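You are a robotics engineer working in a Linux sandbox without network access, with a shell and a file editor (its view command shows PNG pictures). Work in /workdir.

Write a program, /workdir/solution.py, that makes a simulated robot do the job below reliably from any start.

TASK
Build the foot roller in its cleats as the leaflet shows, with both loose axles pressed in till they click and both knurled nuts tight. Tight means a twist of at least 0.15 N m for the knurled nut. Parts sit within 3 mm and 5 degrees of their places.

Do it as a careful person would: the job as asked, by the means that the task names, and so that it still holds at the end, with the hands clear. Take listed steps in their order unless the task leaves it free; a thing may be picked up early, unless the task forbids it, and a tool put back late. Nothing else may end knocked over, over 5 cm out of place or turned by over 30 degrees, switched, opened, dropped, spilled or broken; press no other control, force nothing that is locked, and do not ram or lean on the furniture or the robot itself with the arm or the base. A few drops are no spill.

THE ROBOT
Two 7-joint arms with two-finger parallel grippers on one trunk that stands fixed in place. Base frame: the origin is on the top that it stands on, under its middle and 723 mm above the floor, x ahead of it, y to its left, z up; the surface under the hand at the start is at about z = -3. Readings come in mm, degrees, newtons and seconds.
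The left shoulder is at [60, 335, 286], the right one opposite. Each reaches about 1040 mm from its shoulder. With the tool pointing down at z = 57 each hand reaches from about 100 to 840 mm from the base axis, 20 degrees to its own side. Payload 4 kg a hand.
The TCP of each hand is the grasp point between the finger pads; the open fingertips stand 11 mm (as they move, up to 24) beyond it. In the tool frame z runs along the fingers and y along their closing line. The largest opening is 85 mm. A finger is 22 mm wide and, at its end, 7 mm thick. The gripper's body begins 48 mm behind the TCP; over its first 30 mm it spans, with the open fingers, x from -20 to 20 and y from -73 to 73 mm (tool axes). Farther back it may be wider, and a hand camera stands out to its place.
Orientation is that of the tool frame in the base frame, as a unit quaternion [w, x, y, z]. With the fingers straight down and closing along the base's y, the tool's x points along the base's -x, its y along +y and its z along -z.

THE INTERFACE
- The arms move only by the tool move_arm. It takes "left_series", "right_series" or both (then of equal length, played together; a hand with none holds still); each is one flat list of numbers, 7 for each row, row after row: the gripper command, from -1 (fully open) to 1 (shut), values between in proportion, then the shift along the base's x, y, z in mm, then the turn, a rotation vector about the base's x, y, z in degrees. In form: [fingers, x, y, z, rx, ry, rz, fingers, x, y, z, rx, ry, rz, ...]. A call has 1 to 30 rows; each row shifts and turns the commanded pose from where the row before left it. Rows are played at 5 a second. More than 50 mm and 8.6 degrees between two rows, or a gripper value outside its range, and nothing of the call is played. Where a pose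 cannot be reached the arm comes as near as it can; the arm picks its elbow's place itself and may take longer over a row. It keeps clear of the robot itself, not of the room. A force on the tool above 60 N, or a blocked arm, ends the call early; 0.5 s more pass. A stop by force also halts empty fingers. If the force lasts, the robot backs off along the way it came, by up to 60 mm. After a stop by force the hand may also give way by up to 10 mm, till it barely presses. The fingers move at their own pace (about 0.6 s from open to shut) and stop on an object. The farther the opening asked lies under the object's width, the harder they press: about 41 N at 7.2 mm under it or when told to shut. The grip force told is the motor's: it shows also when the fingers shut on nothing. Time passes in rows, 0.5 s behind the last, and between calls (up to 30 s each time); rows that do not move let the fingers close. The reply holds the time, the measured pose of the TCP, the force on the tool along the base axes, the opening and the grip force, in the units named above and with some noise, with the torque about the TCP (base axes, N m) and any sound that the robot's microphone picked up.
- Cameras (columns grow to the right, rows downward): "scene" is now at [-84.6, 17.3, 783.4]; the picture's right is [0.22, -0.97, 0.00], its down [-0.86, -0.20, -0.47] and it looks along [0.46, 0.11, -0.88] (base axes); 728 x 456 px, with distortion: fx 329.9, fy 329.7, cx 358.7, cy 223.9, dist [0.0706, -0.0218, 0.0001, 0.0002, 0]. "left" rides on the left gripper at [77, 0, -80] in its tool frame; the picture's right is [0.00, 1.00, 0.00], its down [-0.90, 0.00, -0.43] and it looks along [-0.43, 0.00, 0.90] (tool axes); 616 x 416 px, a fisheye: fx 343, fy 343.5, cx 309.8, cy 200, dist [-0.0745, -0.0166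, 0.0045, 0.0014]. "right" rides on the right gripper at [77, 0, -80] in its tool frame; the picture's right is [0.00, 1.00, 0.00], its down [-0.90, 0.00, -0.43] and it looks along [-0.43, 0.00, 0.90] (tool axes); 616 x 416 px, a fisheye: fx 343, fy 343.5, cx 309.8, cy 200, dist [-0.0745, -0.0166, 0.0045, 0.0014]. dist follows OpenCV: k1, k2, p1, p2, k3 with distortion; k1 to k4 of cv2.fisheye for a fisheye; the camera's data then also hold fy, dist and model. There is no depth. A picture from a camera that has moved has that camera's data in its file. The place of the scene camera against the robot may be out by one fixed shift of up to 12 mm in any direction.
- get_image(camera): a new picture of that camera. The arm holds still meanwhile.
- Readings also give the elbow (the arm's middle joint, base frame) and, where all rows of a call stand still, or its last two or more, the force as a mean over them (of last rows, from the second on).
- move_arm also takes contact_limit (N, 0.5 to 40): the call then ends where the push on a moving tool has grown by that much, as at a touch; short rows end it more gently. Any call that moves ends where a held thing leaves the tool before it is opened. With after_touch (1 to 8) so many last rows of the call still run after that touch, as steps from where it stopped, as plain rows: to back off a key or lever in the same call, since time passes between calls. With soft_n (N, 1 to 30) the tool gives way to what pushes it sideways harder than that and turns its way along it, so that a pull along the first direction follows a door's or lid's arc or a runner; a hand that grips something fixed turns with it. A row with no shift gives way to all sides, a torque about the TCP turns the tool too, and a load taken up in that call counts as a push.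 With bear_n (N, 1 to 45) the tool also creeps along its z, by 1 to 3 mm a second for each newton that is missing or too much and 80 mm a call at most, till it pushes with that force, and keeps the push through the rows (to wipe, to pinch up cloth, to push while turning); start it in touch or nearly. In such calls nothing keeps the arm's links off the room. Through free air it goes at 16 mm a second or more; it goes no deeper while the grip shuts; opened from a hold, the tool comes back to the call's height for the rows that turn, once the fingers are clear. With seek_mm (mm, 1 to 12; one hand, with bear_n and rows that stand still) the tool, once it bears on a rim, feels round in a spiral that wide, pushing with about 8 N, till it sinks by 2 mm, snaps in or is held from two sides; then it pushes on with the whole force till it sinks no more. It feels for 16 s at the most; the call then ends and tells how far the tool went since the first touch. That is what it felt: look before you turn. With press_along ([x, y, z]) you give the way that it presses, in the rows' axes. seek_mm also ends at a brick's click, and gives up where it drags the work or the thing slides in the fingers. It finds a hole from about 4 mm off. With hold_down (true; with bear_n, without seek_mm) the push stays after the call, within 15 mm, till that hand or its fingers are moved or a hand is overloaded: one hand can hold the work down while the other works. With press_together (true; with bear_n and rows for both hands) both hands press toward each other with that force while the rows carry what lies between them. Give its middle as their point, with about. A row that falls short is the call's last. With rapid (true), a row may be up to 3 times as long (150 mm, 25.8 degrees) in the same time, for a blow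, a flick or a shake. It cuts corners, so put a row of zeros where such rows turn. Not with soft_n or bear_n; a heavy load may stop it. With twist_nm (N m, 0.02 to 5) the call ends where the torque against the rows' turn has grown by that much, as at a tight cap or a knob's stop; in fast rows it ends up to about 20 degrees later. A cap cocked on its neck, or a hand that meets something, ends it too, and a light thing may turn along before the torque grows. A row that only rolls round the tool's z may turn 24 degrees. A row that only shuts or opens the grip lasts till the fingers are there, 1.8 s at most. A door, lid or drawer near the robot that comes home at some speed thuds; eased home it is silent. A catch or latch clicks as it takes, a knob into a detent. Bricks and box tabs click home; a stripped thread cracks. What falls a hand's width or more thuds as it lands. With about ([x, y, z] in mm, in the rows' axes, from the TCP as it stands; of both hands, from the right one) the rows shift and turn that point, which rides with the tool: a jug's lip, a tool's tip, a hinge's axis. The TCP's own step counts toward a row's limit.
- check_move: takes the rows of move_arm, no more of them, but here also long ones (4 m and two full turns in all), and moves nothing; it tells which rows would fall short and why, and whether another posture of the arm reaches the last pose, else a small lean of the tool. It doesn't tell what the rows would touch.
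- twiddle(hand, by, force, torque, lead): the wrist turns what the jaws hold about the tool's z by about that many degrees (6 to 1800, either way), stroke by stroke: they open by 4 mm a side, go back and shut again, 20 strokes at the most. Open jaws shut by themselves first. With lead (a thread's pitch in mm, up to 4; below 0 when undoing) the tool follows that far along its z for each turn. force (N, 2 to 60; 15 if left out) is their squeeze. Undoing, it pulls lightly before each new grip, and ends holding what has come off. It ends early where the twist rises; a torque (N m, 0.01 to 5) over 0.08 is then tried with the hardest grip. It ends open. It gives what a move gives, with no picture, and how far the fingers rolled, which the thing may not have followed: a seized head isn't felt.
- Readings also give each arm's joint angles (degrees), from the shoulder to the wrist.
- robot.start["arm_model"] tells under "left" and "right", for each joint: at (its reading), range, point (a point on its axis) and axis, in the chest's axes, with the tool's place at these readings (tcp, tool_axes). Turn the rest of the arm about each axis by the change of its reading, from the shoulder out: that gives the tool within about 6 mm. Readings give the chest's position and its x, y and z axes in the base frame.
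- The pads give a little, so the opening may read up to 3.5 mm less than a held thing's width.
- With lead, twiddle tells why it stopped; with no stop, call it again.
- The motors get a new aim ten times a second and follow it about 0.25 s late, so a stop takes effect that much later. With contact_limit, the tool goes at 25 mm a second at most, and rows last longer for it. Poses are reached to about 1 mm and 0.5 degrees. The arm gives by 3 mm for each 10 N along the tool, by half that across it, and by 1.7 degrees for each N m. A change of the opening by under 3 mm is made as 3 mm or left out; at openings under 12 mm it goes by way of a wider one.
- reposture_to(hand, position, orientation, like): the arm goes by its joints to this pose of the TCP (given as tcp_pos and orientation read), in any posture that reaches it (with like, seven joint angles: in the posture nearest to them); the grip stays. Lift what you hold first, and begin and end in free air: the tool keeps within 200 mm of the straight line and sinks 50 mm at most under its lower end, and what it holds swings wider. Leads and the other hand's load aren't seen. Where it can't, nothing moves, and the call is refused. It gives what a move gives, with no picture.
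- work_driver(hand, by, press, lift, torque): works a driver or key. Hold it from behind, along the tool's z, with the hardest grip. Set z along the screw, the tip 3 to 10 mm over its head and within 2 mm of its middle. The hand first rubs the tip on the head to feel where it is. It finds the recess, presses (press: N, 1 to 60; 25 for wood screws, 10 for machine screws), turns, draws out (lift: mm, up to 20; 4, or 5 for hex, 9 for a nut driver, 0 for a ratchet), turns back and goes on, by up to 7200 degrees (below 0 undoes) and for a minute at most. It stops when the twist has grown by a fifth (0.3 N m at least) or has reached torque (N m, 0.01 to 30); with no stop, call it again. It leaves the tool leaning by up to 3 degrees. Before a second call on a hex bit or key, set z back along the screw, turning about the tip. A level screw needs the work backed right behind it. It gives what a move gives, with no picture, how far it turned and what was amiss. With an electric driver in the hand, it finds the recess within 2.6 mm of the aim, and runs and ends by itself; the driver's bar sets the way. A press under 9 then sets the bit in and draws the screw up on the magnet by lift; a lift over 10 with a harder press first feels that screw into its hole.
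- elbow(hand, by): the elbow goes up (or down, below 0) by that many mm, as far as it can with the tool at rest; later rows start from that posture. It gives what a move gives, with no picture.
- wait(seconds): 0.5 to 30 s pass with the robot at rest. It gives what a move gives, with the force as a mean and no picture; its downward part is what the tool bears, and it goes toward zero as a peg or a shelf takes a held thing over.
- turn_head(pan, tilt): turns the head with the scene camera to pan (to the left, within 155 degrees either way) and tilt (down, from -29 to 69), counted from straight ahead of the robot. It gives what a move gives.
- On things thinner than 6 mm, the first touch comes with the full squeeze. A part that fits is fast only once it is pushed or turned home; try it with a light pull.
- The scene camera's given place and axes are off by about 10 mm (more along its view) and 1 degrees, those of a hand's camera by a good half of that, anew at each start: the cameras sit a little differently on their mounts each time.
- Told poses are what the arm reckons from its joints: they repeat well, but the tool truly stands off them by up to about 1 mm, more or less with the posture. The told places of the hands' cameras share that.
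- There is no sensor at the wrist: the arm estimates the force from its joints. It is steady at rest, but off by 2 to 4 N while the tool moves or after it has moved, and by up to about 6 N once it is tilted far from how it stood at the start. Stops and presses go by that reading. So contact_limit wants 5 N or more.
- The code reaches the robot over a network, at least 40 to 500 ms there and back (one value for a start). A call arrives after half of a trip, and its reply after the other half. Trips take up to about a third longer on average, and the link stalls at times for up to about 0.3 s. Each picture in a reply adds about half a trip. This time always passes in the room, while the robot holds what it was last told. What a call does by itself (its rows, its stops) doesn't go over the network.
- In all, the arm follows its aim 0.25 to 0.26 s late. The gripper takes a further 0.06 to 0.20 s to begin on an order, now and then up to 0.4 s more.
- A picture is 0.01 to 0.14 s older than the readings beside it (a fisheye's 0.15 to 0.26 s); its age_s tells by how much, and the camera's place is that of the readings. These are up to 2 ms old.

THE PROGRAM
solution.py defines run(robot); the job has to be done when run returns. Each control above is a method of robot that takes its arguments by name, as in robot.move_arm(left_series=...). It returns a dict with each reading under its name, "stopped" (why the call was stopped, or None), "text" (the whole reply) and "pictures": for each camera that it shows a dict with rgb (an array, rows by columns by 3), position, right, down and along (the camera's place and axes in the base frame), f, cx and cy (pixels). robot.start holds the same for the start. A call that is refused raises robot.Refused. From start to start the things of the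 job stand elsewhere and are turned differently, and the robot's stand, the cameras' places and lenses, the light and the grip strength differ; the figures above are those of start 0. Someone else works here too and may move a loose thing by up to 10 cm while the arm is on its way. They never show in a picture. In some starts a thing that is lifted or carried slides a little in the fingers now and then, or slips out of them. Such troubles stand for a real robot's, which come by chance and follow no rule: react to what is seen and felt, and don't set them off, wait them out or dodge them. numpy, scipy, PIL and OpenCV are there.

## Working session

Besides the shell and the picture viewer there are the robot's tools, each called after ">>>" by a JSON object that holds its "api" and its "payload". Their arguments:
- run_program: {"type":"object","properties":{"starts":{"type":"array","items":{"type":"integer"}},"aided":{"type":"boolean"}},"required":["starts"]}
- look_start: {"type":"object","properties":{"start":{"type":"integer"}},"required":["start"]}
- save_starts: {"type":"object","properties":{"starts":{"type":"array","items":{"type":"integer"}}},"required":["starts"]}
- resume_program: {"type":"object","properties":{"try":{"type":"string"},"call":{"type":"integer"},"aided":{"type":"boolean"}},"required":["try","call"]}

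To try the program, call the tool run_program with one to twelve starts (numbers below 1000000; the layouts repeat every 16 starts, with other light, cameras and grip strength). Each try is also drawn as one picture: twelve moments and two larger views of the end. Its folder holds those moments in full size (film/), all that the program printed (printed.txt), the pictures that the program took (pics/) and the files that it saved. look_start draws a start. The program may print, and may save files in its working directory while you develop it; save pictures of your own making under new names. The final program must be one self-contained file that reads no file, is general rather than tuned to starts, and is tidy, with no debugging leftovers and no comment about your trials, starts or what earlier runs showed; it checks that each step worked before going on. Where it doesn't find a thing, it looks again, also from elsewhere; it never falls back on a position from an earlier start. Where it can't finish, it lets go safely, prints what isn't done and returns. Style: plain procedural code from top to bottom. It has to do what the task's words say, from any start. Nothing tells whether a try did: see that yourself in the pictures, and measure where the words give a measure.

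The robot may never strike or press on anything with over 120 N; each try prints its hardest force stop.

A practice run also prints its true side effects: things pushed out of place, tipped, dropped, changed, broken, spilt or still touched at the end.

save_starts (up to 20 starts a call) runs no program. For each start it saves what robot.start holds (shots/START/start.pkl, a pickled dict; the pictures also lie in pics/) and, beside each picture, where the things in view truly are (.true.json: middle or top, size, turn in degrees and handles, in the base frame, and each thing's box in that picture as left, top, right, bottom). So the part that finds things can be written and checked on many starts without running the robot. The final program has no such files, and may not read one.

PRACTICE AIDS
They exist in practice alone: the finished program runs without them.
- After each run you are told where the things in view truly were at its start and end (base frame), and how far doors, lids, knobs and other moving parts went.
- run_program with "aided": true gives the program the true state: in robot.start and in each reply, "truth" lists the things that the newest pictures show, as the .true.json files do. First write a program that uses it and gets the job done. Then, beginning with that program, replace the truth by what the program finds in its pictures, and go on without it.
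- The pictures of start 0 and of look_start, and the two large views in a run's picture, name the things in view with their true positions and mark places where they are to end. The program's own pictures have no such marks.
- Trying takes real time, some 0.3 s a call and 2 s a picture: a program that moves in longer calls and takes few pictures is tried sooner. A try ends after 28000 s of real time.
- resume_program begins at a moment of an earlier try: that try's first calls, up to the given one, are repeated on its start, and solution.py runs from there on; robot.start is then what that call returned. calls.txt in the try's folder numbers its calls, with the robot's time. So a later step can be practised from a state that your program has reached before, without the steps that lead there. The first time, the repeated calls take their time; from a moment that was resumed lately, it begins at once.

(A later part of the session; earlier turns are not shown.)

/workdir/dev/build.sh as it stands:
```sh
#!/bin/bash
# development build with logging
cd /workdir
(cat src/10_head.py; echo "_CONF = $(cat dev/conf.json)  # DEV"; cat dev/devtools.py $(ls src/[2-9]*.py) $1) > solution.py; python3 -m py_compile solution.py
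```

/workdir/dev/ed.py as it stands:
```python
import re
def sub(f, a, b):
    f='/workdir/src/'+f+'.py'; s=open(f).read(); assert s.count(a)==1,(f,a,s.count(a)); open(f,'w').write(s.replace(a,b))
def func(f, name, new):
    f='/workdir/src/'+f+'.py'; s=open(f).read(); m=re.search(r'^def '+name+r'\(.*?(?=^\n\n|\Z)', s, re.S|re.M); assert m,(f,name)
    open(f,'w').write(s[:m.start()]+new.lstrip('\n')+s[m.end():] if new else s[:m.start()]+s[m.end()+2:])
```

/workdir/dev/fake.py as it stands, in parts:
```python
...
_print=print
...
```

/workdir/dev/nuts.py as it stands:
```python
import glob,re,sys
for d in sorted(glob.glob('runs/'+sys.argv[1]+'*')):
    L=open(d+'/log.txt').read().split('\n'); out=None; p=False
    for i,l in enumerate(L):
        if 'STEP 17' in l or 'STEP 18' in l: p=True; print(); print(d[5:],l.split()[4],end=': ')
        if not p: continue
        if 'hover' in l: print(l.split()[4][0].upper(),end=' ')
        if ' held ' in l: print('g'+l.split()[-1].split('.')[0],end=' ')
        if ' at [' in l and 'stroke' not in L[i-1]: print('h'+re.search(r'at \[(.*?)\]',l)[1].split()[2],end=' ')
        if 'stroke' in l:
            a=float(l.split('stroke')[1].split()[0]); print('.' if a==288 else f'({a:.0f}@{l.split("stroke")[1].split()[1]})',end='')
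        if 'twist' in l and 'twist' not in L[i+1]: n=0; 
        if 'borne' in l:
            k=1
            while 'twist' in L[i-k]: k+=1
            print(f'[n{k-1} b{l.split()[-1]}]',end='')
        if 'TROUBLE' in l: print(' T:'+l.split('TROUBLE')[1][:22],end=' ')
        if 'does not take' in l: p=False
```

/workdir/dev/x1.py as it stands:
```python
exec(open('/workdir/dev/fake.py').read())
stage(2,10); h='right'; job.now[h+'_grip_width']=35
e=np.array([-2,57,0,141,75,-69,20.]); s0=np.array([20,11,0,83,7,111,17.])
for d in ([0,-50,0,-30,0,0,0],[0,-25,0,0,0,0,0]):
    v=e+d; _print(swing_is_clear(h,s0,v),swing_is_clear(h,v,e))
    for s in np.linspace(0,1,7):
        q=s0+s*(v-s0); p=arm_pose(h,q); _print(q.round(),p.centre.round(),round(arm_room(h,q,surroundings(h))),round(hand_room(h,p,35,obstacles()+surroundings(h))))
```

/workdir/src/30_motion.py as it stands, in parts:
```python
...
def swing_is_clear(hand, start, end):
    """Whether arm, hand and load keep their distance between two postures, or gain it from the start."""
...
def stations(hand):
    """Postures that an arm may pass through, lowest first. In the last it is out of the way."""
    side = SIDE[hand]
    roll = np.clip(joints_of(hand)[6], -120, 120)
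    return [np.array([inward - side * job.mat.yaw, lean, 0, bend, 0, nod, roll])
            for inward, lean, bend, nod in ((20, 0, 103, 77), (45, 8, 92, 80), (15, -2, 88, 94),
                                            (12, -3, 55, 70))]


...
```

```bash
cd /workdir && cat > /tmp/e.py <<'E'
exec(open('/workdir/dev/ed.py').read())
sub('30_motion','''                                            (12, -3, 55, 70))]''','''                                            (20, -5, 130, 0), (12, -3, 55, 70))]''')
sub('30_motion','''"""Postures that an arm may pass through, lowest first. In the last it is out of the way."""''','''"""Postures that an arm may pass through. In the last it is out of the other's way."""''')
E
python3 /tmp/e.py; cat >> dev/x1.py <<'E'
_print([ (swing_is_clear(h,s0,s),swing_is_clear(h,s,e)) for s in stations(h)])
E
python3 dev/x1.py | tail -1; tail -5 /tmp/s0 | cut -c1-200; pkill -f t_mc; cat dev/conf.json; dev/build.sh
```

```text
[(True, False), (True, False), (True, False), (False, False), (True, False)]
  FAIL 15 [381. 225.] base [16. 63.] off mat -138.0 t 0 y -5 near None 3 {'no cheek is to'}
cheek:frame:10 {1: 8, 'fail': 1, 0: 1} 13
cheek:moved:10 {1: 6, 0: 4} 8
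nut:frame:20 {0: 1, 2: 10, 1: 7, 3: 2} 34
fluted:path:30 {0: 12, 1: 17, 2: 1} 5
{}
```

>>> {"api": "run_program", "payload": {"starts": [5,6,7,8,10,11,12,13,17,18,19,20], "aided": true}}

```text
start 5: the program ran to its end; ended at 1203 s after 605 calls; force stops 0; side effects: none; picture: runs/021_start5/film.png
truly, at the start (base frame, mm): fluted roller middle [358.0, 400.0, 24.0], turned 83.0 degrees; fluted roller middle [185.0, 553.0, 11.0], turned -15.0 degrees; fluted roller middle [396.0, 118.0, 24.0], turned -81.0 degrees; fluted roller middle [322.0, 554.0, 11.0], turned 130.0 degrees; fluted roller middle [480.0, 378.0, 24.0], turned -158.0 degrees; fluted roller middle [476.0, 479.0, 24.0], turned -137.0 degrees; fluted roller middle [461.0, 577.0, 11.0], turned -49.0 degrees; fluted roller middle [401.0, 520.0, 24.0], turned -21.0 degrees; grooved roller middle [349.0, 54.0, 28.0], turned 115.0 degrees; grooved roller middle [197.0, -74.0, 14.0], turned -93.0 degrees; grooved roller middle [188.0, 15.0, 15.0], turned -34.0 degrees; grooved roller middle [404.0, -97.0, 28.0], turned -168.0 degrees; grooved roller middle [456.0, -285.0, 15.0], turned 127.0 degrees; grooved roller middle [331.0, -284.0, 15.0], turned -52.0 degrees; drilled cheek middle [327.0, 277.0, 19.0], turned 3.0 degrees; wooden axle middle [474.0, -63.0, 75.0], turned -87.0 degrees
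truly, at the end (base frame, mm): fluted roller middle [307.0, 179.0, 39.0], turned 74.0 degrees; fluted roller middle [307.0, 178.0, 113.0], turned -45.0 degrees; fluted roller middle [356.0, 181.0, 38.0], turned -26.0 degrees; fluted roller middle [307.0, 178.0, 88.0], turned -141.0 degrees; fluted roller middle [355.0, 180.0, 63.0], turned -158.0 degrees; fluted roller middle [307.0, 178.0, 63.0], turned -150.0 degrees; fluted roller middle [355.0, 181.0, 113.0], turned -21.0 degrees; fluted roller middle [355.0, 181.0, 88.0], turned -21.0 degrees; grooved roller middle [403.0, 182.0, 43.0], turned 100.0 degrees; grooved roller middle [259.0, 177.0, 109.0], turned 143.0 degrees; grooved roller middle [259.0, 176.0, 43.0], turned -29.0 degrees; grooved roller middle [404.0, 182.0, 76.0], turned -172.0 degrees; grooved roller middle [403.0, 183.0, 109.0], turned -159.0 degrees; grooved roller middle [259.0, 176.0, 76.0], turned 39.0 degrees; drilled cheek middle [331.0, 180.0, 133.0], turned 2.0 degrees; wooden axle middle [355.0, 181.0, 79.0], turned -58.0 degrees
Mishap: the left hand was stopped (stopped in row 4 (left hand): the held thing left the tool; the commanded pose is now the measured one)
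The foot roller is built.

start 6: the program ran to its end; ended at 1247 s after 605 calls; force stops 0; side effects: none; picture: runs/021_start6/film.png
truly, at the start (base frame, mm): fluted roller middle [330.0, 572.0, 11.0], turned -119.0 degrees; fluted roller middle [469.0, 386.0, 24.0], turned 100.0 degrees; fluted roller middle [428.0, 452.0, 24.0], turned 53.0 degrees; fluted roller middle [416.0, 270.0, 24.0], turned -132.0 degrees; fluted roller middle [504.0, 555.0, 11.0], turned 126.0 degrees; fluted roller middle [337.0, 260.0, 24.0], turned -38.0 degrees; fluted roller middle [558.0, 510.0, 24.0], turned -136.0 degrees; fluted roller middle [517.0, 457.0, 24.0], turned -9.0 degrees; grooved roller middle [324.0, 26.0, 28.0], turned 159.0 degrees; grooved roller middle [231.0, -101.0, 28.0], turned 12.0 degrees; grooved roller middle [240.0, 12.0, 28.0], turned 104.0 degrees; grooved roller middle [380.0, -34.0, 28.0], turned -124.0 degrees; grooved roller middle [173.0, -261.0, 15.0], turned -29.0 degrees; grooved roller middle [388.0, -232.0, 28.0], turned 57.0 degrees; drilled cheek middle [306.0, 115.0, 19.0], turned 170.0 degrees; wooden axle middle [455.0, -80.0, 75.0], turned -99.0 degrees
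truly, at the end (base frame, mm): fluted roller middle [388.0, 183.0, 114.0], turned -45.0 degrees; fluted roller middle [386.0, 183.0, 64.0], turned 96.0 degrees; fluted roller middle [340.0, 191.0, 64.0], turned 58.0 degrees; fluted roller middle [339.0, 192.0, 39.0], turned -127.0 degrees; fluted roller middle [340.0, 190.0, 114.0], turned 179.0 degrees; fluted roller middle [387.0, 184.0, 39.0], turned -88.0 degrees; fluted roller middle [340.0, 191.0, 89.0], turned -137.0 degrees; fluted roller middle [388.0, 183.0, 89.0], turned -9.0 degrees; grooved roller middle [435.0, 175.0, 43.0], turned 162.0 degrees; grooved roller middle [292.0, 199.0, 76.0], turned 13.0 degrees; grooved roller middle [292.0, 199.0, 43.0], turned 100.0 degrees; grooved roller middle [435.0, 176.0, 76.0], turned -120.0 degrees; grooved roller middle [292.0, 199.0, 110.0], turned 140.0 degrees; grooved roller middle [435.0, 175.0, 110.0], turned 58.0 degrees; drilled cheek middle [363.0, 187.0, 134.0], turned 171.0 degrees; knurled nut middle [435.0, 176.0, 151.0], turned -160.0 degrees
Mishap: the right arm was stopped (stopped (right hand): the held thing left the tool; the commanded pose is now the measured one)
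The foot roller is built.

start 7: the program ran to its end; ended at 1600 s after 737 calls; force stops 0; side effects: none; picture: runs/021_start7/film.png
truly, at the start (base frame, mm): fluted roller middle [185.0, 476.0, 14.0], turned -180.0 degrees; fluted roller middle [327.0, 454.0, 10.0], turned 35.0 degrees; fluted roller middle [453.0, 362.0, 24.0], turned -88.0 degrees; fluted roller middle [318.0, 390.0, 24.0], turned -94.0 degrees; fluted roller middle [445.0, 234.0, 24.0], turned 35.0 degrees; fluted roller middle [337.0, 231.0, 24.0], turned 131.0 degrees; fluted roller middle [390.0, 402.0, 24.0], turned -24.0 degrees; fluted roller middle [444.0, 294.0, 24.0], turned -3.0 degrees; grooved roller middle [108.0, -193.0, 15.0], turned 108.0 degrees; grooved roller middle [175.0, -43.0, 28.0], turned 136.0 degrees; grooved roller middle [177.0, -223.0, 28.0], turned -59.0 degrees; grooved roller middle [235.0, -2.0, 28.0], turned -173.0 degrees; grooved roller middle [309.0, -307.0, 28.0], turned -171.0 degrees; grooved roller middle [269.0, -427.0, 14.0], turned -179.0 degrees; drilled cheek middle [285.0, 171.0, 19.0], turned -4.0 degrees; wooden axle middle [395.0, -195.0, 76.0], turned -94.0 degrees
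truly, at the end (base frame, mm): fluted roller middle [252.0, 73.0, 116.0], turned -77.0 degrees; fluted roller middle [302.0, 69.0, 90.0], turned -88.0 degrees; fluted roller middle [253.0, 73.0, 65.0], turned -94.0 degrees; fluted roller middle [252.0, 73.0, 39.0], turned 26.0 degrees; fluted roller middle [302.0, 69.0, 39.0], turned 164.0 degrees; fluted roller middle [253.0, 73.0, 90.0], turned -31.0 degrees; fluted roller middle [303.0, 69.0, 65.0], turned -6.0 degrees; grooved roller middle [204.0, 76.0, 78.0], turned 106.0 degrees; grooved roller middle [204.0, 76.0, 43.0], turned 143.0 degrees; grooved roller middle [352.0, 66.0, 78.0], turned -65.0 degrees; grooved roller middle [352.0, 65.0, 43.0], turned -113.0 degrees; grooved roller middle [352.0, 66.0, 112.0], turned -173.0 degrees; grooved roller middle [203.0, 76.0, 112.0], turned -4.0 degrees; drilled cheek middle [277.0, 71.0, 137.0], turned -4.0 degrees; wooden axle middle [303.0, 70.0, 80.0], turned -79.0 degrees; wooden axle middle [253.0, 73.0, 80.0], turned -94.0 degrees
Mishap: the fingers did not get the fluted
Mishap: no cheek is to be had
Mishap: no nut is to be had
Mishap: no nut is to be had
The foot roller is built.

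start 8: the program ran to its end; ended at 963 s after 448 calls; force stops 0; side effects: none; picture: runs/021_start8/film.png
truly, at the start (base frame, mm): fluted roller middle [367.0, 299.0, 17.0], turned 130.0 degrees; fluted roller middle [241.0, 249.0, 17.0], turned -81.0 degrees; fluted roller middle [407.0, -60.0, 17.0], turned -25.0 degrees; fluted roller middle [342.0, 362.0, 17.0], turned -55.0 degrees; fluted roller middle [242.0, 388.0, 3.0], turned -65.0 degrees; fluted roller middle [451.0, 263.0, 17.0], turned -174.0 degrees; fluted roller middle [482.0, 326.0, 3.0], turned 101.0 degrees; fluted roller middle [452.0, 208.0, 17.0], turned 34.0 degrees; grooved roller middle [231.0, -106.0, 21.0], turned 175.0 degrees; grooved roller middle [276.0, -181.0, 21.0], turned 58.0 degrees; grooved roller middle [290.0, -306.0, 21.0], turned -166.0 degrees; grooved roller middle [394.0, -240.0, 21.0], turned -6.0 degrees; grooved roller middle [355.0, -478.0, 7.0], turned -157.0 degrees; grooved roller middle [461.0, -398.0, 21.0], turned -73.0 degrees; drilled cheek middle [316.0, 108.0, 11.0], turned 9.0 degrees; wooden axle middle [501.0, -220.0, 68.0], turned -81.0 degrees
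truly, at the end (base frame, mm): fluted roller middle [355.0, 14.0, 82.0], turned 130.0 degrees; fluted roller middle [355.0, 14.0, 57.0], turned -83.0 degrees; fluted roller middle [355.0, 14.0, 31.0], turned -58.0 degrees; fluted roller middle [356.0, 14.0, 107.0], turned -53.0 degrees; fluted roller middle [307.0, 8.0, 107.0], turned -62.0 degrees; fluted roller middle [307.0, 7.0, 57.0], turned -169.0 degrees; fluted roller middle [307.0, 7.0, 82.0], turned 101.0 degrees; fluted roller middle [306.0, 7.0, 31.0], turned 8.0 degrees; grooved roller middle [404.0, 22.0, 36.0], turned 176.0 degrees; grooved roller middle [258.0, -1.0, 36.0], turned 55.0 degrees; grooved roller middle [258.0, 0.0, 69.0], turned -169.0 degrees; grooved roller middle [404.0, 22.0, 69.0], turned -1.0 degrees; grooved roller middle [258.0, 0.0, 103.0], turned -55.0 degrees; grooved roller middle [404.0, 22.0, 103.0], turned -73.0 degrees; drilled cheek middle [331.0, 11.0, 128.0], turned 8.0 degrees; wooden axle middle [355.0, 14.0, 72.0], turned -52.0 degrees
The foot roller is built.

start 10: the program ran to its end; ended at 1707 s after 951 calls; force stops 0; side effects: none; picture: runs/021_start10/film.png
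truly, at the start (base frame, mm): fluted roller middle [390.0, 469.0, 14.0], turned 159.0 degrees; fluted roller middle [440.0, 380.0, 24.0], turned -173.0 degrees; fluted roller middle [215.0, 125.0, 17.0], turned -127.0 degrees; fluted roller middle [486.0, 432.0, 10.0], turned -136.0 degrees; fluted roller middle [537.0, 233.0, 24.0], turned 12.0 degrees; fluted roller middle [303.0, -3.0, 24.0], turned 53.0 degrees; fluted roller middle [595.0, 329.0, 24.0], turned 179.0 degrees; fluted roller middle [461.0, 231.0, 24.0], turned -124.0 degrees; grooved roller middle [143.0, -84.0, 14.0], turned 76.0 degrees; grooved roller middle [215.0, -11.0, 28.0], turned -31.0 degrees; grooved roller middle [178.0, -224.0, 28.0], turned -134.0 degrees; grooved roller middle [312.0, -250.0, 28.0], turned 124.0 degrees; grooved roller middle [351.0, -400.0, 28.0], turned -73.0 degrees; grooved roller middle [291.0, -315.0, 28.0], turned -94.0 degrees; drilled cheek middle [370.0, 163.0, 18.0], turned -13.0 degrees; wooden axle middle [422.0, -226.0, 78.0], turned -103.0 degrees
truly, at the end (base frame, mm): fluted roller middle [322.0, 69.0, 118.0], turned 127.0 degrees; fluted roller middle [323.0, 69.0, 66.0], turned -178.0 degrees; fluted roller middle [372.0, 58.0, 118.0], turned -127.0 degrees; fluted roller middle [322.0, 68.0, 92.0], turned -97.0 degrees; fluted roller middle [372.0, 57.0, 66.0], turned 12.0 degrees; fluted roller middle [372.0, 56.0, 39.0], turned 87.0 degrees; fluted roller middle [372.0, 58.0, 92.0], turned 180.0 degrees; fluted roller middle [323.0, 70.0, 39.0], turned -114.0 degrees; grooved roller middle [421.0, 45.0, 114.0], turned -163.0 degrees; grooved roller middle [421.0, 45.0, 44.0], turned -26.0 degrees; grooved roller middle [422.0,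 45.0, 79.0], turned -126.0 degrees; grooved roller middle [273.0, 81.0, 44.0], turned 130.0 degrees; grooved roller middle [272.0, 80.0, 114.0], turned -74.0 degrees; grooved roller middle [273.0, 81.0, 79.0], turned -90.0 degrees; drilled cheek middle [347.0, 63.0, 140.0], turned -13.0 degrees; wooden axle middle [322.0, 69.0, 82.0], turned -104.0 degrees
Mishap: the left arm was stopped (stopped (left hand): the held thing left the tool; the commanded pose is now the measured one)
Mishap: the grooved is not where it was
Mishap: the right arm was stopped (stopped (right hand): the held thing left the tool; the commanded pose is now the measured one)
Mishap: the left arm was stopped (stopped (left hand): the held thing left the tool; the commanded pose is now the measured one)
Not done: a nut is not tight

start 11: the program ran to its end; ended at 1895 s after 923 calls; force stops 0; side effects: none; picture: runs/021_start11/film.png
truly, at the start (base frame, mm): fluted roller middle [317.0, 466.0, 20.0], turned -64.0 degrees; fluted roller middle [180.0, 533.0, 20.0], turned -82.0 degrees; fluted roller middle [190.0, 465.0, 20.0], turned -82.0 degrees; fluted roller middle [416.0, 512.0, 20.0], turned 64.0 degrees; fluted roller middle [319.0, 536.0, 20.0], turned -5.0 degrees; fluted roller middle [190.0, 683.0, 10.0], turned -167.0 degrees; fluted roller middle [262.0, 633.0, 20.0], turned -17.0 degrees; fluted roller middle [428.0, 596.0, 13.0], turned 105.0 degrees; grooved roller middle [224.0, -4.0, 25.0], turned -157.0 degrees; grooved roller middle [287.0, 184.0, 25.0], turned 77.0 degrees; grooved roller middle [219.0, 75.0, 25.0], turned 96.0 degrees; grooved roller middle [224.0, 197.0, 25.0], turned 111.0 degrees; grooved roller middle [347.0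, 77.0, 25.0], turned -180.0 degrees; grooved roller middle [450.0, -143.0, 25.0], turned 22.0 degrees; drilled cheek middle [256.0, 385.0, 15.0], turned 8.0 degrees; wooden axle middle [445.0, 42.0, 74.0], turned -82.0 degrees
truly, at the end (base frame, mm): fluted roller middle [296.0, 287.0, 36.0], turned -62.0 degrees; fluted roller middle [247.0, 280.0, 62.0], turned -169.0 degrees; fluted roller middle [246.0, 280.0, 36.0], turned -136.0 degrees; fluted roller middle [297.0, 287.0, 89.0], turned 78.0 degrees; fluted roller middle [296.0, 288.0, 62.0], turned 14.0 degrees; fluted roller middle [246.0, 281.0, 89.0], turned -121.0 degrees; fluted roller middle [297.0, 287.0, 115.0], turned -2.0 degrees; grooved roller middle [347.0, 294.0, 111.0], turned -159.0 degrees; grooved roller middle [348.0, 294.0, 40.0], turned 77.0 degrees; grooved roller middle [347.0, 294.0, 75.0], turned 70.0 degrees; grooved roller middle [195.0, 273.0, 40.0], turned 170.0 degrees; grooved roller middle [195.0, 274.0, 75.0], turned -177.0 degrees; drilled cheek middle [272.0, 283.0, 136.0], turned 8.0 degrees; wooden axle middle [297.0, 287.0, 78.0], turned -81.0 degrees; wooden axle middle [246.0, 280.0, 78.0], turned -157.0 degrees; knurled nut middle [347.0, 294.0, 154.0], turned -36.0 degrees
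Mishap: the right arm was stopped (stopped (right hand): the held thing left the tool; the commanded pose is now the measured one)
Mishap: the left arm was stopped (stopped (left hand): the held thing left the tool; the commanded pose is now the measured one)
Mishap: the left hand was stopped (stopped in row 4 (left hand): the held thing left the tool; the commanded pose is now the measured one)
Mishap: the left arm was stopped (stopped (left hand): the held thing left the tool; the commanded pose is now the measured one)
Mishap: the left arm was stopped (stopped (left hand): the held thing left the tool; the commanded pose is now the measured one)
The foot roller is built.

start 12: the program ran to its end; ended at 1549 s after 888 calls; force stops 0; side effects: none; picture: runs/021_start12/film.png
truly, at the start (base frame, mm): fluted roller middle [478.0, 416.0, 24.0], turned 66.0 degrees; fluted roller middle [240.0, 521.0, 11.0], turned -28.0 degrees; fluted roller middle [338.0, 529.0, 11.0], turned 157.0 degrees; fluted roller middle [345.0, 416.0, 24.0], turned -116.0 degrees; fluted roller middle [207.0, 86.0, 24.0], turned -1.0 degrees; fluted roller middle [371.0, 339.0, 24.0], turned 176.0 degrees; fluted roller middle [408.0, 484.0, 24.0], turned -161.0 degrees; fluted roller middle [392.0, 54.0, 24.0], turned -82.0 degrees; grooved roller middle [172.0, -2.0, 15.0], turned 95.0 degrees; grooved roller middle [147.0, -270.0, 14.0], turned -89.0 degrees; grooved roller middle [226.0, 11.0, 28.0], turned -92.0 degrees; grooved roller middle [399.0, -331.0, 15.0], turned 155.0 degrees; grooved roller middle [337.0, -204.0, 28.0], turned 15.0 degrees; grooved roller middle [215.0, -360.0, 14.0], turned -173.0 degrees; drilled cheek middle [317.0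, 239.0, 19.0], turned -1.0 degrees; wooden axle middle [444.0, -115.0, 76.0], turned -91.0 degrees
truly, at the end (base frame, mm): fluted roller middle [341.0, 139.0, 89.0], turned 65.0 degrees; fluted roller middle [341.0, 140.0, 115.0], turned 46.0 degrees; fluted roller middle [292.0, 140.0, 115.0], turned -147.0 degrees; fluted roller middle [293.0, 141.0, 64.0], turned -113.0 degrees; fluted roller middle [293.0, 141.0, 39.0], turned -28.0 degrees; fluted roller middle [342.0, 139.0, 64.0], turned -180.0 degrees; fluted roller middle [293.0, 140.0, 89.0], turned -164.0 degrees; fluted roller middle [342.0, 139.0, 39.0], turned -108.0 degrees; grooved roller middle [243.0, 142.0, 43.0], turned 96.0 degrees; grooved roller middle [390.0, 138.0, 110.0], turned 40.0 degrees; grooved roller middle [389.0, 138.0, 43.0], turned -94.0 degrees; grooved roller middle [244.0, 142.0, 77.0], turned -111.0 degrees; grooved roller middle [390.0, 139.0, 77.0], turned 14.0 degrees; drilled cheek middle [317.0, 140.0, 135.0], turned -1.0 degrees; wooden axle middle [341.0, 140.0, 80.0], turned -121.0 degrees; knurled nut middle [390.0, 138.0, 152.0], turned 158.0 degrees
Mishap: the fluted is not where it was
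Mishap: no cheek is to be had
Not done: a nut is not tight

start 13: the program ran to its end; ended at 1185 s after 572 calls; force stops 0; side effects: none; picture: runs/021_start13/film.png
truly, at the start (base frame, mm): fluted roller middle [257.0, 634.0, 19.0], turned 29.0 degrees; fluted roller middle [414.0, 645.0, 13.0], turned -41.0 degrees; fluted roller middle [244.0, 437.0, 26.0], turned -87.0 degrees; fluted roller middle [326.0, 659.0, 16.0], turned 5.0 degrees; fluted roller middle [316.0, 425.0, 26.0], turned -5.0 degrees; fluted roller middle [464.0, 462.0, 26.0], turned -103.0 degrees; fluted roller middle [495.0, 528.0, 19.0], turned 77.0 degrees; fluted roller middle [470.0, 588.0, 26.0], turned 39.0 degrees; grooved roller middle [225.0, -29.0, 31.0], turned 124.0 degrees; grooved roller middle [246.0, -147.0, 31.0], turned -53.0 degrees; grooved roller middle [170.0, 47.0, 17.0], turned -51.0 degrees; grooved roller middle [313.0, 178.0, 31.0], turned 62.0 degrees; grooved roller middle [356.0, 67.0, 31.0], turned 106.0 degrees; grooved roller middle [392.0, 152.0, 31.0], turned 27.0 degrees; drilled cheek middle [380.0, 482.0, 21.0], turned -80.0 degrees; wooden axle middle [460.0, -2.0, 80.0], turned -87.0 degrees
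truly, at the end (base frame, mm): fluted roller middle [283.0, 250.0, 68.0], turned 47.0 degrees; fluted roller middle [334.0, 252.0, 94.0], turned -86.0 degrees; fluted roller middle [333.0, 253.0, 42.0], turned -2.0 degrees; fluted roller middle [284.0, 250.0, 42.0], turned -108.0 degrees; fluted roller middle [283.0, 250.0, 94.0], turned -44.0 degrees; fluted roller middle [334.0, 253.0, 68.0], turned 40.0 degrees; grooved roller middle [384.0, 255.0, 116.0], turned 124.0 degrees; grooved roller middle [233.0, 248.0, 116.0], turned -64.0 degrees; grooved roller middle [233.0, 247.0, 81.0], turned -50.0 degrees; grooved roller middle [385.0, 255.0, 46.0], turned 146.0 degrees; grooved roller middle [384.0, 255.0, 81.0], turned 110.0 degrees; grooved roller middle [233.0, 247.0, 46.0], turned 38.0 degrees; drilled cheek middle [309.0, 251.0, 141.0], turned 3.0 degrees; knurled nut middle [233.0, 248.0, 159.0], turned 157.0 degrees; knurled nut middle [384.0, 255.0, 159.0], turned -16.0 degrees
Mishap: no nut is to be had
The foot roller is built.

start 17: the program ran to its end; ended at 1019 s after 503 calls; force stops 0; side effects: none; picture: runs/021_start17/film.png
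truly, at the start (base frame, mm): fluted roller middle [314.0, 356.0, 26.0], turned -112.0 degrees; fluted roller middle [164.0, 490.0, 16.0], turned 175.0 degrees; fluted roller middle [383.0, 449.0, 26.0], turned -102.0 degrees; fluted roller middle [315.0, 430.0, 26.0], turned 38.0 degrees; fluted roller middle [444.0, 350.0, 26.0], turned -139.0 degrees; fluted roller middle [319.0, 292.0, 26.0], turned 87.0 degrees; fluted roller middle [432.0, 272.0, 26.0], turned 52.0 degrees; fluted roller middle [372.0, 378.0, 26.0], turned -100.0 degrees; grooved roller middle [265.0, -213.0, 31.0], turned -170.0 degrees; grooved roller middle [197.0, -53.0, 31.0], turned -39.0 degrees; grooved roller middle [169.0, -297.0, 31.0], turned 12.0 degrees; grooved roller middle [226.0, -449.0, 16.0], turned -173.0 degrees; grooved roller middle [384.0, -387.0, 31.0], turned 97.0 degrees; grooved roller middle [294.0, -321.0, 31.0], turned 37.0 degrees; drilled cheek middle [273.0, 176.0, 21.0], turned -1.0 degrees; wooden axle middle [409.0, -200.0, 81.0], turned -91.0 degrees
truly, at the end (base frame, mm): fluted roller middle [298.0, 71.0, 123.0], turned -112.0 degrees; fluted roller middle [246.0, 72.0, 123.0], turned -32.0 degrees; fluted roller middle [246.0, 72.0, 96.0], turned -104.0 degrees; fluted roller middle [298.0, 71.0, 96.0], turned 34.0 degrees; fluted roller middle [245.0, 72.0, 69.0], turned -148.0 degrees; fluted roller middle [298.0, 71.0, 42.0], turned 81.0 degrees; fluted roller middle [246.0, 73.0, 42.0], turned 48.0 degrees; fluted roller middle [298.0, 71.0, 69.0], turned -109.0 degrees; grooved roller middle [194.0, 73.0, 47.0], turned -177.0 degrees; grooved roller middle [349.0, 70.0, 47.0], turned -30.0 degrees; grooved roller middle [350.0, 70.0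, 118.0], turned -18.0 degrees; grooved roller middle [194.0, 73.0, 118.0], turned -104.0 degrees; grooved roller middle [194.0, 73.0, 83.0], turned 101.0 degrees; grooved roller middle [350.0, 70.0, 83.0], turned 33.0 degrees; drilled cheek middle [271.0, 71.0, 144.0], turned -1.0 degrees; wooden axle middle [298.0, 71.0, 86.0], turned -90.0 degrees
The foot roller is built.

start 18: the program ran to its end; ended at 1367 s after 865 calls; force stops 0; side effects: none; picture: runs/021_start18/film.png
truly, at the start (base frame, mm): fluted roller middle [314.0, 451.0, 19.0], turned 123.0 degrees; fluted roller middle [389.0, 380.0, 19.0], turned 131.0 degrees; fluted roller middle [253.0, 5.0, 19.0], turned 120.0 degrees; fluted roller middle [515.0, 364.0, 19.0], turned -12.0 degrees; fluted roller middle [474.0, 465.0, 9.0], turned -180.0 degrees; fluted roller middle [504.0, 225.0, 19.0], turned -93.0 degrees; fluted roller middle [439.0, 231.0, 19.0], turned 94.0 degrees; fluted roller middle [345.0, -26.0, 19.0], turned 1.0 degrees; grooved roller middle [145.0, -257.0, 24.0], turned -151.0 degrees; grooved roller middle [131.0, -20.0, 9.0], turned 92.0 degrees; grooved roller middle [169.0, -109.0, 24.0], turned 67.0 degrees; grooved roller middle [307.0, -333.0, 24.0], turned 99.0 degrees; grooved roller middle [304.0, -217.0, 24.0], turned 9.0 degrees; grooved roller middle [286.0, -397.0, 24.0], turned -159.0 degrees; drilled cheek middle [338.0, 174.0, 14.0], turned -9.0 degrees; wooden axle middle [415.0, -217.0, 74.0], turned -99.0 degrees
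truly, at the end (base frame, mm): fluted roller middle [347.0, 67.0, 116.0], turned 123.0 degrees; fluted roller middle [347.0, 67.0, 89.0], turned 130.0 degrees; fluted roller middle [346.0, 67.0, 35.0], turned 173.0 degrees; fluted roller middle [295.0, 75.0, 89.0], turned -13.0 degrees; fluted roller middle [295.0, 75.0, 116.0], turned 27.0 degrees; fluted roller middle [295.0, 75.0, 62.0], turned -83.0 degrees; fluted roller middle [347.0, 67.0, 62.0], turned 93.0 degrees; fluted roller middle [295.0, 75.0, 35.0], turned -3.0 degrees; grooved roller middle [397.0, 58.0, 111.0], turned -148.0 degrees; grooved roller middle [244.0, 84.0, 75.0], turned -85.0 degrees; grooved roller middle [397.0, 58.0, 40.0], turned 60.0 degrees; grooved roller middle [397.0, 58.0, 75.0], turned 104.0 degrees; grooved roller middle [244.0, 84.0, 40.0], turned 10.0 degrees; drilled cheek middle [321.0, 71.0, 137.0], turned -10.0 degrees; wooden axle middle [346.0, 67.0, 78.0], turned -117.0 degrees; wooden axle middle [295.0, 76.0, 78.0], turned -100.0 degrees
Mishap: the right hand was stopped (stopped in row 4 (right hand): the held thing left the tool; the commanded pose is now the measured one)
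Mishap: the right arm was stopped (stopped (right hand): the held thing left the tool; the commanded pose is now the measured one)
Mishap: no cheek is to be had
Not done: a nut is not tight

start 19: the program ran to its end; ended at 921 s after 452 calls; force stops 0; side effects: none; picture: runs/021_start19/film.png
truly, at the start (base frame, mm): fluted roller middle [253.0, 487.0, 4.0], turned 30.0 degrees; fluted roller middle [280.0, 350.0, 17.0], turned -94.0 degrees; fluted roller middle [407.0, 200.0, 17.0], turned -157.0 degrees; fluted roller middle [482.0, 468.0, 4.0], turned -104.0 degrees; fluted roller middle [350.0, 368.0, 17.0], turned 52.0 degrees; fluted roller middle [401.0, 284.0, 17.0], turned -71.0 degrees; fluted roller middle [402.0, 444.0, 17.0], turned -122.0 degrees; fluted roller middle [484.0, 277.0, 17.0], turned 90.0 degrees; grooved roller middle [208.0, -259.0, 21.0], turned 79.0 degrees; grooved roller middle [192.0, -77.0, 21.0], turned -51.0 degrees; grooved roller middle [132.0, -220.0, 7.0], turned 117.0 degrees; grooved roller middle [315.0, -179.0, 21.0], turned 4.0 degrees; grooved roller middle [190.0, 9.0, 21.0], turned 128.0 degrees; grooved roller middle [289.0, -346.0, 21.0], turned 143.0 degrees; drilled cheek middle [360.0, -13.0, 12.0], turned -28.0 degrees; wooden axle middle [429.0, -170.0, 69.0], turned -94.0 degrees
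truly, at the end (base frame, mm): fluted roller middle [289.0, 97.0, 109.0], turned -2.0 degrees; fluted roller middle [289.0, 97.0, 57.0], turned -100.0 degrees; fluted roller middle [338.0, 93.0, 32.0], turned -152.0 degrees; fluted roller middle [338.0, 93.0, 109.0], turned -13.0 degrees; fluted roller middle [338.0, 93.0, 83.0], turned 51.0 degrees; fluted roller middle [288.0, 97.0, 32.0], turned -79.0 degrees; fluted roller middle [288.0, 97.0, 83.0], turned -122.0 degrees; fluted roller middle [337.0, 93.0, 57.0], turned 91.0 degrees; grooved roller middle [239.0, 102.0, 70.0], turned 75.0 degrees; grooved roller middle [239.0, 101.0, 36.0], turned -48.0 degrees; grooved roller middle [387.0, 90.0, 70.0], turned -2.0 degrees; grooved roller middle [387.0, 90.0, 36.0], turned 132.0 degrees; grooved roller middle [387.0, 89.0, 104.0], turned 142.0 degrees; drilled cheek middle [314.0, 95.0, 129.0], turned -4.0 degrees; wooden axle middle [338.0, 93.0, 73.0], turned -65.0 degrees; wooden axle middle [289.0, 97.0, 73.0], turned -94.0 degrees
The foot roller is built.

start 20: the program ran to its end; ended at 1233 s after 609 calls; force stops 0; side effects: none; picture: runs/021_start20/film.png
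truly, at the start (base frame, mm): fluted roller middle [381.0, 512.0, 3.0], turned 99.0 degrees; fluted roller middle [295.0, 384.0, 17.0], turned -98.0 degrees; fluted roller middle [219.0, 60.0, 17.0], turned 43.0 degrees; fluted roller middle [438.0, 435.0, 17.0], turned 102.0 degrees; fluted roller middle [481.0, 307.0, 17.0], turned -69.0 degrees; fluted roller middle [404.0, 308.0, 17.0], turned 53.0 degrees; fluted roller middle [469.0, 376.0, 17.0], turned 84.0 degrees; fluted roller middle [563.0, 417.0, 7.0], turned -100.0 degrees; grooved roller middle [216.0, -92.0, 21.0], turned 132.0 degrees; grooved roller middle [220.0, -295.0, 21.0], turned -17.0 degrees; grooved roller middle [142.0, -244.0, 21.0], turned -137.0 degrees; grooved roller middle [310.0, -14.0, 21.0], turned 51.0 degrees; grooved roller middle [428.0, -356.0, 8.0], turned -126.0 degrees; grooved roller middle [279.0, -339.0, 13.0], turned -77.0 degrees; drilled cheek middle [324.0, 229.0, 11.0], turned -8.0 degrees; wooden axle middle [404.0, -137.0, 68.0], turned -98.0 degrees
truly, at the end (base frame, mm): fluted roller middle [287.0, 135.0, 82.0], turned 159.0 degrees; fluted roller middle [335.0, 128.0, 107.0], turned -86.0 degrees; fluted roller middle [334.0, 128.0, 31.0], turned 69.0 degrees; fluted roller middle [335.0, 128.0, 82.0], turned 105.0 degrees; fluted roller middle [334.0, 128.0, 57.0], turned -67.0 degrees; fluted roller middle [286.0, 136.0, 31.0], turned 66.0 degrees; fluted roller middle [286.0, 135.0, 57.0], turned 91.0 degrees; grooved roller middle [238.0, 143.0, 36.0], turned 136.0 degrees; grooved roller middle [383.0, 120.0, 69.0], turned -11.0 degrees; grooved roller middle [382.0, 120.0, 103.0], turned -166.0 degrees; grooved roller middle [383.0, 120.0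, 36.0], turned 57.0 degrees; grooved roller middle [238.0, 144.0, 69.0], turned -128.0 degrees; drilled cheek middle [310.0, 132.0, 127.0], turned -9.0 degrees; wooden axle middle [334.0, 128.0, 72.0], turned -69.0 degrees; wooden axle middle [286.0, 135.0, 72.0], turned -99.0 degrees; knurled nut middle [382.0, 120.0, 145.0], turned 46.0 degrees
Mishap: the cheek is not where it was
Mishap: no cheek is to be had
The foot roller is built.
```

```bash
cd /workdir && ls runs | tail -30 && python3 dev/nuts.py 021 2>&1 | head -120
```

```text
017_start2
018_start1
018_start2
018_start3
018_start4
019_start2
020_start10
020_start11
020_start12
020_start13
020_start14
020_start15
020_start16
020_start5
020_start6
020_start7
020_start8
020_start9
021_start10
021_start11
021_start12
021_start13
021_start17
021_start18
021_start19
021_start20
021_start5
021_start6
021_start7
021_start8

021_start10 17: R g72 h7.84 .......(185@7.0)[n10 b-0.07](37@7.64)[n10 b0.14](9@7.77)[n10 b0.03](10@7.8)[n10 b0.19](14@7.84)[n10 b0.19](7@7.89)[n10 b0.14](38@7.91)[n10 b0.11](38@8.05)[n10 b0.17](11@8.18)[n10 b0.21](40@8.22)[n10 b0.08](6@8.36)[n10 b0.14](38@8.38)[n10 b0.04](12@8.51)[n10 b0.15]
021_start10 18: L g71 L L g72 L g71 L g71 gtool'} gone)  T: the left arm was stop L g71 L g71 h5.27 ......[n10 b-0.08].[n10 b0.02](190@7.0)[n9 b0.95]
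021_start11 17: L g50 gtool'} gone)  T: the left arm was stop L g50 h7.11 ........[n10 b0.67]
021_start11 18: R g49 h11.23 (156@0.0)(156@0.54)(156@1.08)(156@1.63)(156@2.17)(156@2.71)(156@3.25)(156@3.79)(156@4.33)(156@4.88)(156@5.42)(156@5.96)(156@6.5)(153@7.04)[n10 b0.43](71@7.57)[n10 b0.12](156@7.82)(156@8.36)(27@8.9)[n10 b0.56]
021_start12 17: L g69 h6.11 ......(275@6.0)[n10 b0.14](14@6.95)[n10 b0.12](24@7.0)[n10 b0.12](22@7.09)[n10 b0.11](12@7.16)[n10 b0.11](21@7.2)[n10 b0.12](15@7.28)[n10 b0.13](20@7.33)[n10 b0.01](18@7.4)[n10 b0.09](23@7.46)[n10 b0.17](26@7.53)[n10 b0.11](12@7.63)[n10 b0.12](27@7.67)[n10 b0.23](13@7.76)[n10 b0.22]
021_start12 18: R g68 h6.64 ......(270@6.0)[n10 b0.42](3@6.94)[n10 b0.12](25@6.95)[n10 b0.09](25@7.04)[n10 b0.06](25@7.12)[n10 b0.19](12@7.21)[n10 b0.07](23@7.25)[n10 b0.11](25@7.33)[n10 b0.14](3@7.42)[n10 b0.11](23@7.43)[n6 b0.86]
021_start13 17: L g38 h7.04 .......(76@7.0)[n5 b0.54]
021_start13 18:  T: no nut is to be had L g39 L g38 h7.14 .......(42@7.0)[n10 b0.21](75@7.14)[n10 b0.23](21@7.41)[n8 b0.48]
021_start17 17: R g57 h7.07 ......(247@6.0)[n10 b0.16].[n10 b0.58]
021_start17 18: L g57 L g57 h7.54 ......(284@6.0)[n5 b0.63]
021_start18 17: L g59 h8.96 ........(147@8.0)[n10 b0.12](13@8.51)[n10 b0.06](17@8.55)[n10 b0.17](35@8.61)[n10 b0.11](54@8.73)[n7 b0.86]
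021_start18 18: L g59 h8.6 ........(137@8.0)[n10 b0.14](5@8.48)[n10 b0.13](15@8.5)[n10 b0.18](10@8.55)[n10 b0.07](13@8.58)[n10 b0.11](13@8.63)[n10 b0.1](13@8.67)[n10 b0.07](4@8.72)[n10 b0.12](6@8.73)[n10 b0.12](12@8.75)[n10 b0.11](13@8.79)[n10 b0.13](10@8.84)[n10 b0.14]
021_start19 17: L g68 h6.44 ......(147@6.0)[n8 b0.88]
021_start19 18: R g69 h6.25 ......(126@6.0)[n8 b0.79]
021_start20 17: L g95 h8.75 .........(59@9.0)[n10 b0.12].[n10 b0.71]
021_start20 18: L g95 h9.01 ..........[n5 b1.16]
021_start5 17: L g41 h6.68 ........[n10 b0.15].[n10 b0.12].[n10 b0.36].[n10 b0.15](181@11.0)[n10 b0.34]
021_start5 18: L g42 gtool'} gone)  T: the left hand was sto R g42 h6.7 .......(134@7.0)[n10 b0.48].[n10 b0.27](38@8.46)[n10 b0.6]
021_start6 17: L g31 h7.19 .......(215@7.0)[n10 b0.18].[n10 b0.1](34@8.75)[n10 b0.41]
021_start6 18: L g31 h7.05 .......(246@7.0)[n10 b0.18](23@7.85)[n10 b0.41](58@7.93)[n10 b0.19](241@8.14)[n10 b0.18].[n10 b0.54]
021_start7 17: R g58 h7.58 .........[n10 b0.41](37@9.0)[n10 b0.55]
021_start7 18:  T: no nut is to be had  T: no nut is to be had L g59 h7.94 ........(41@8.0)[n10 b0.55]
021_start8 17: L g56 h8.63 ........(287@8.0)[n3 b0.81]
021_start8 18: R g56 h8.71 ........(286@8.0)[n4 b0.82]
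```

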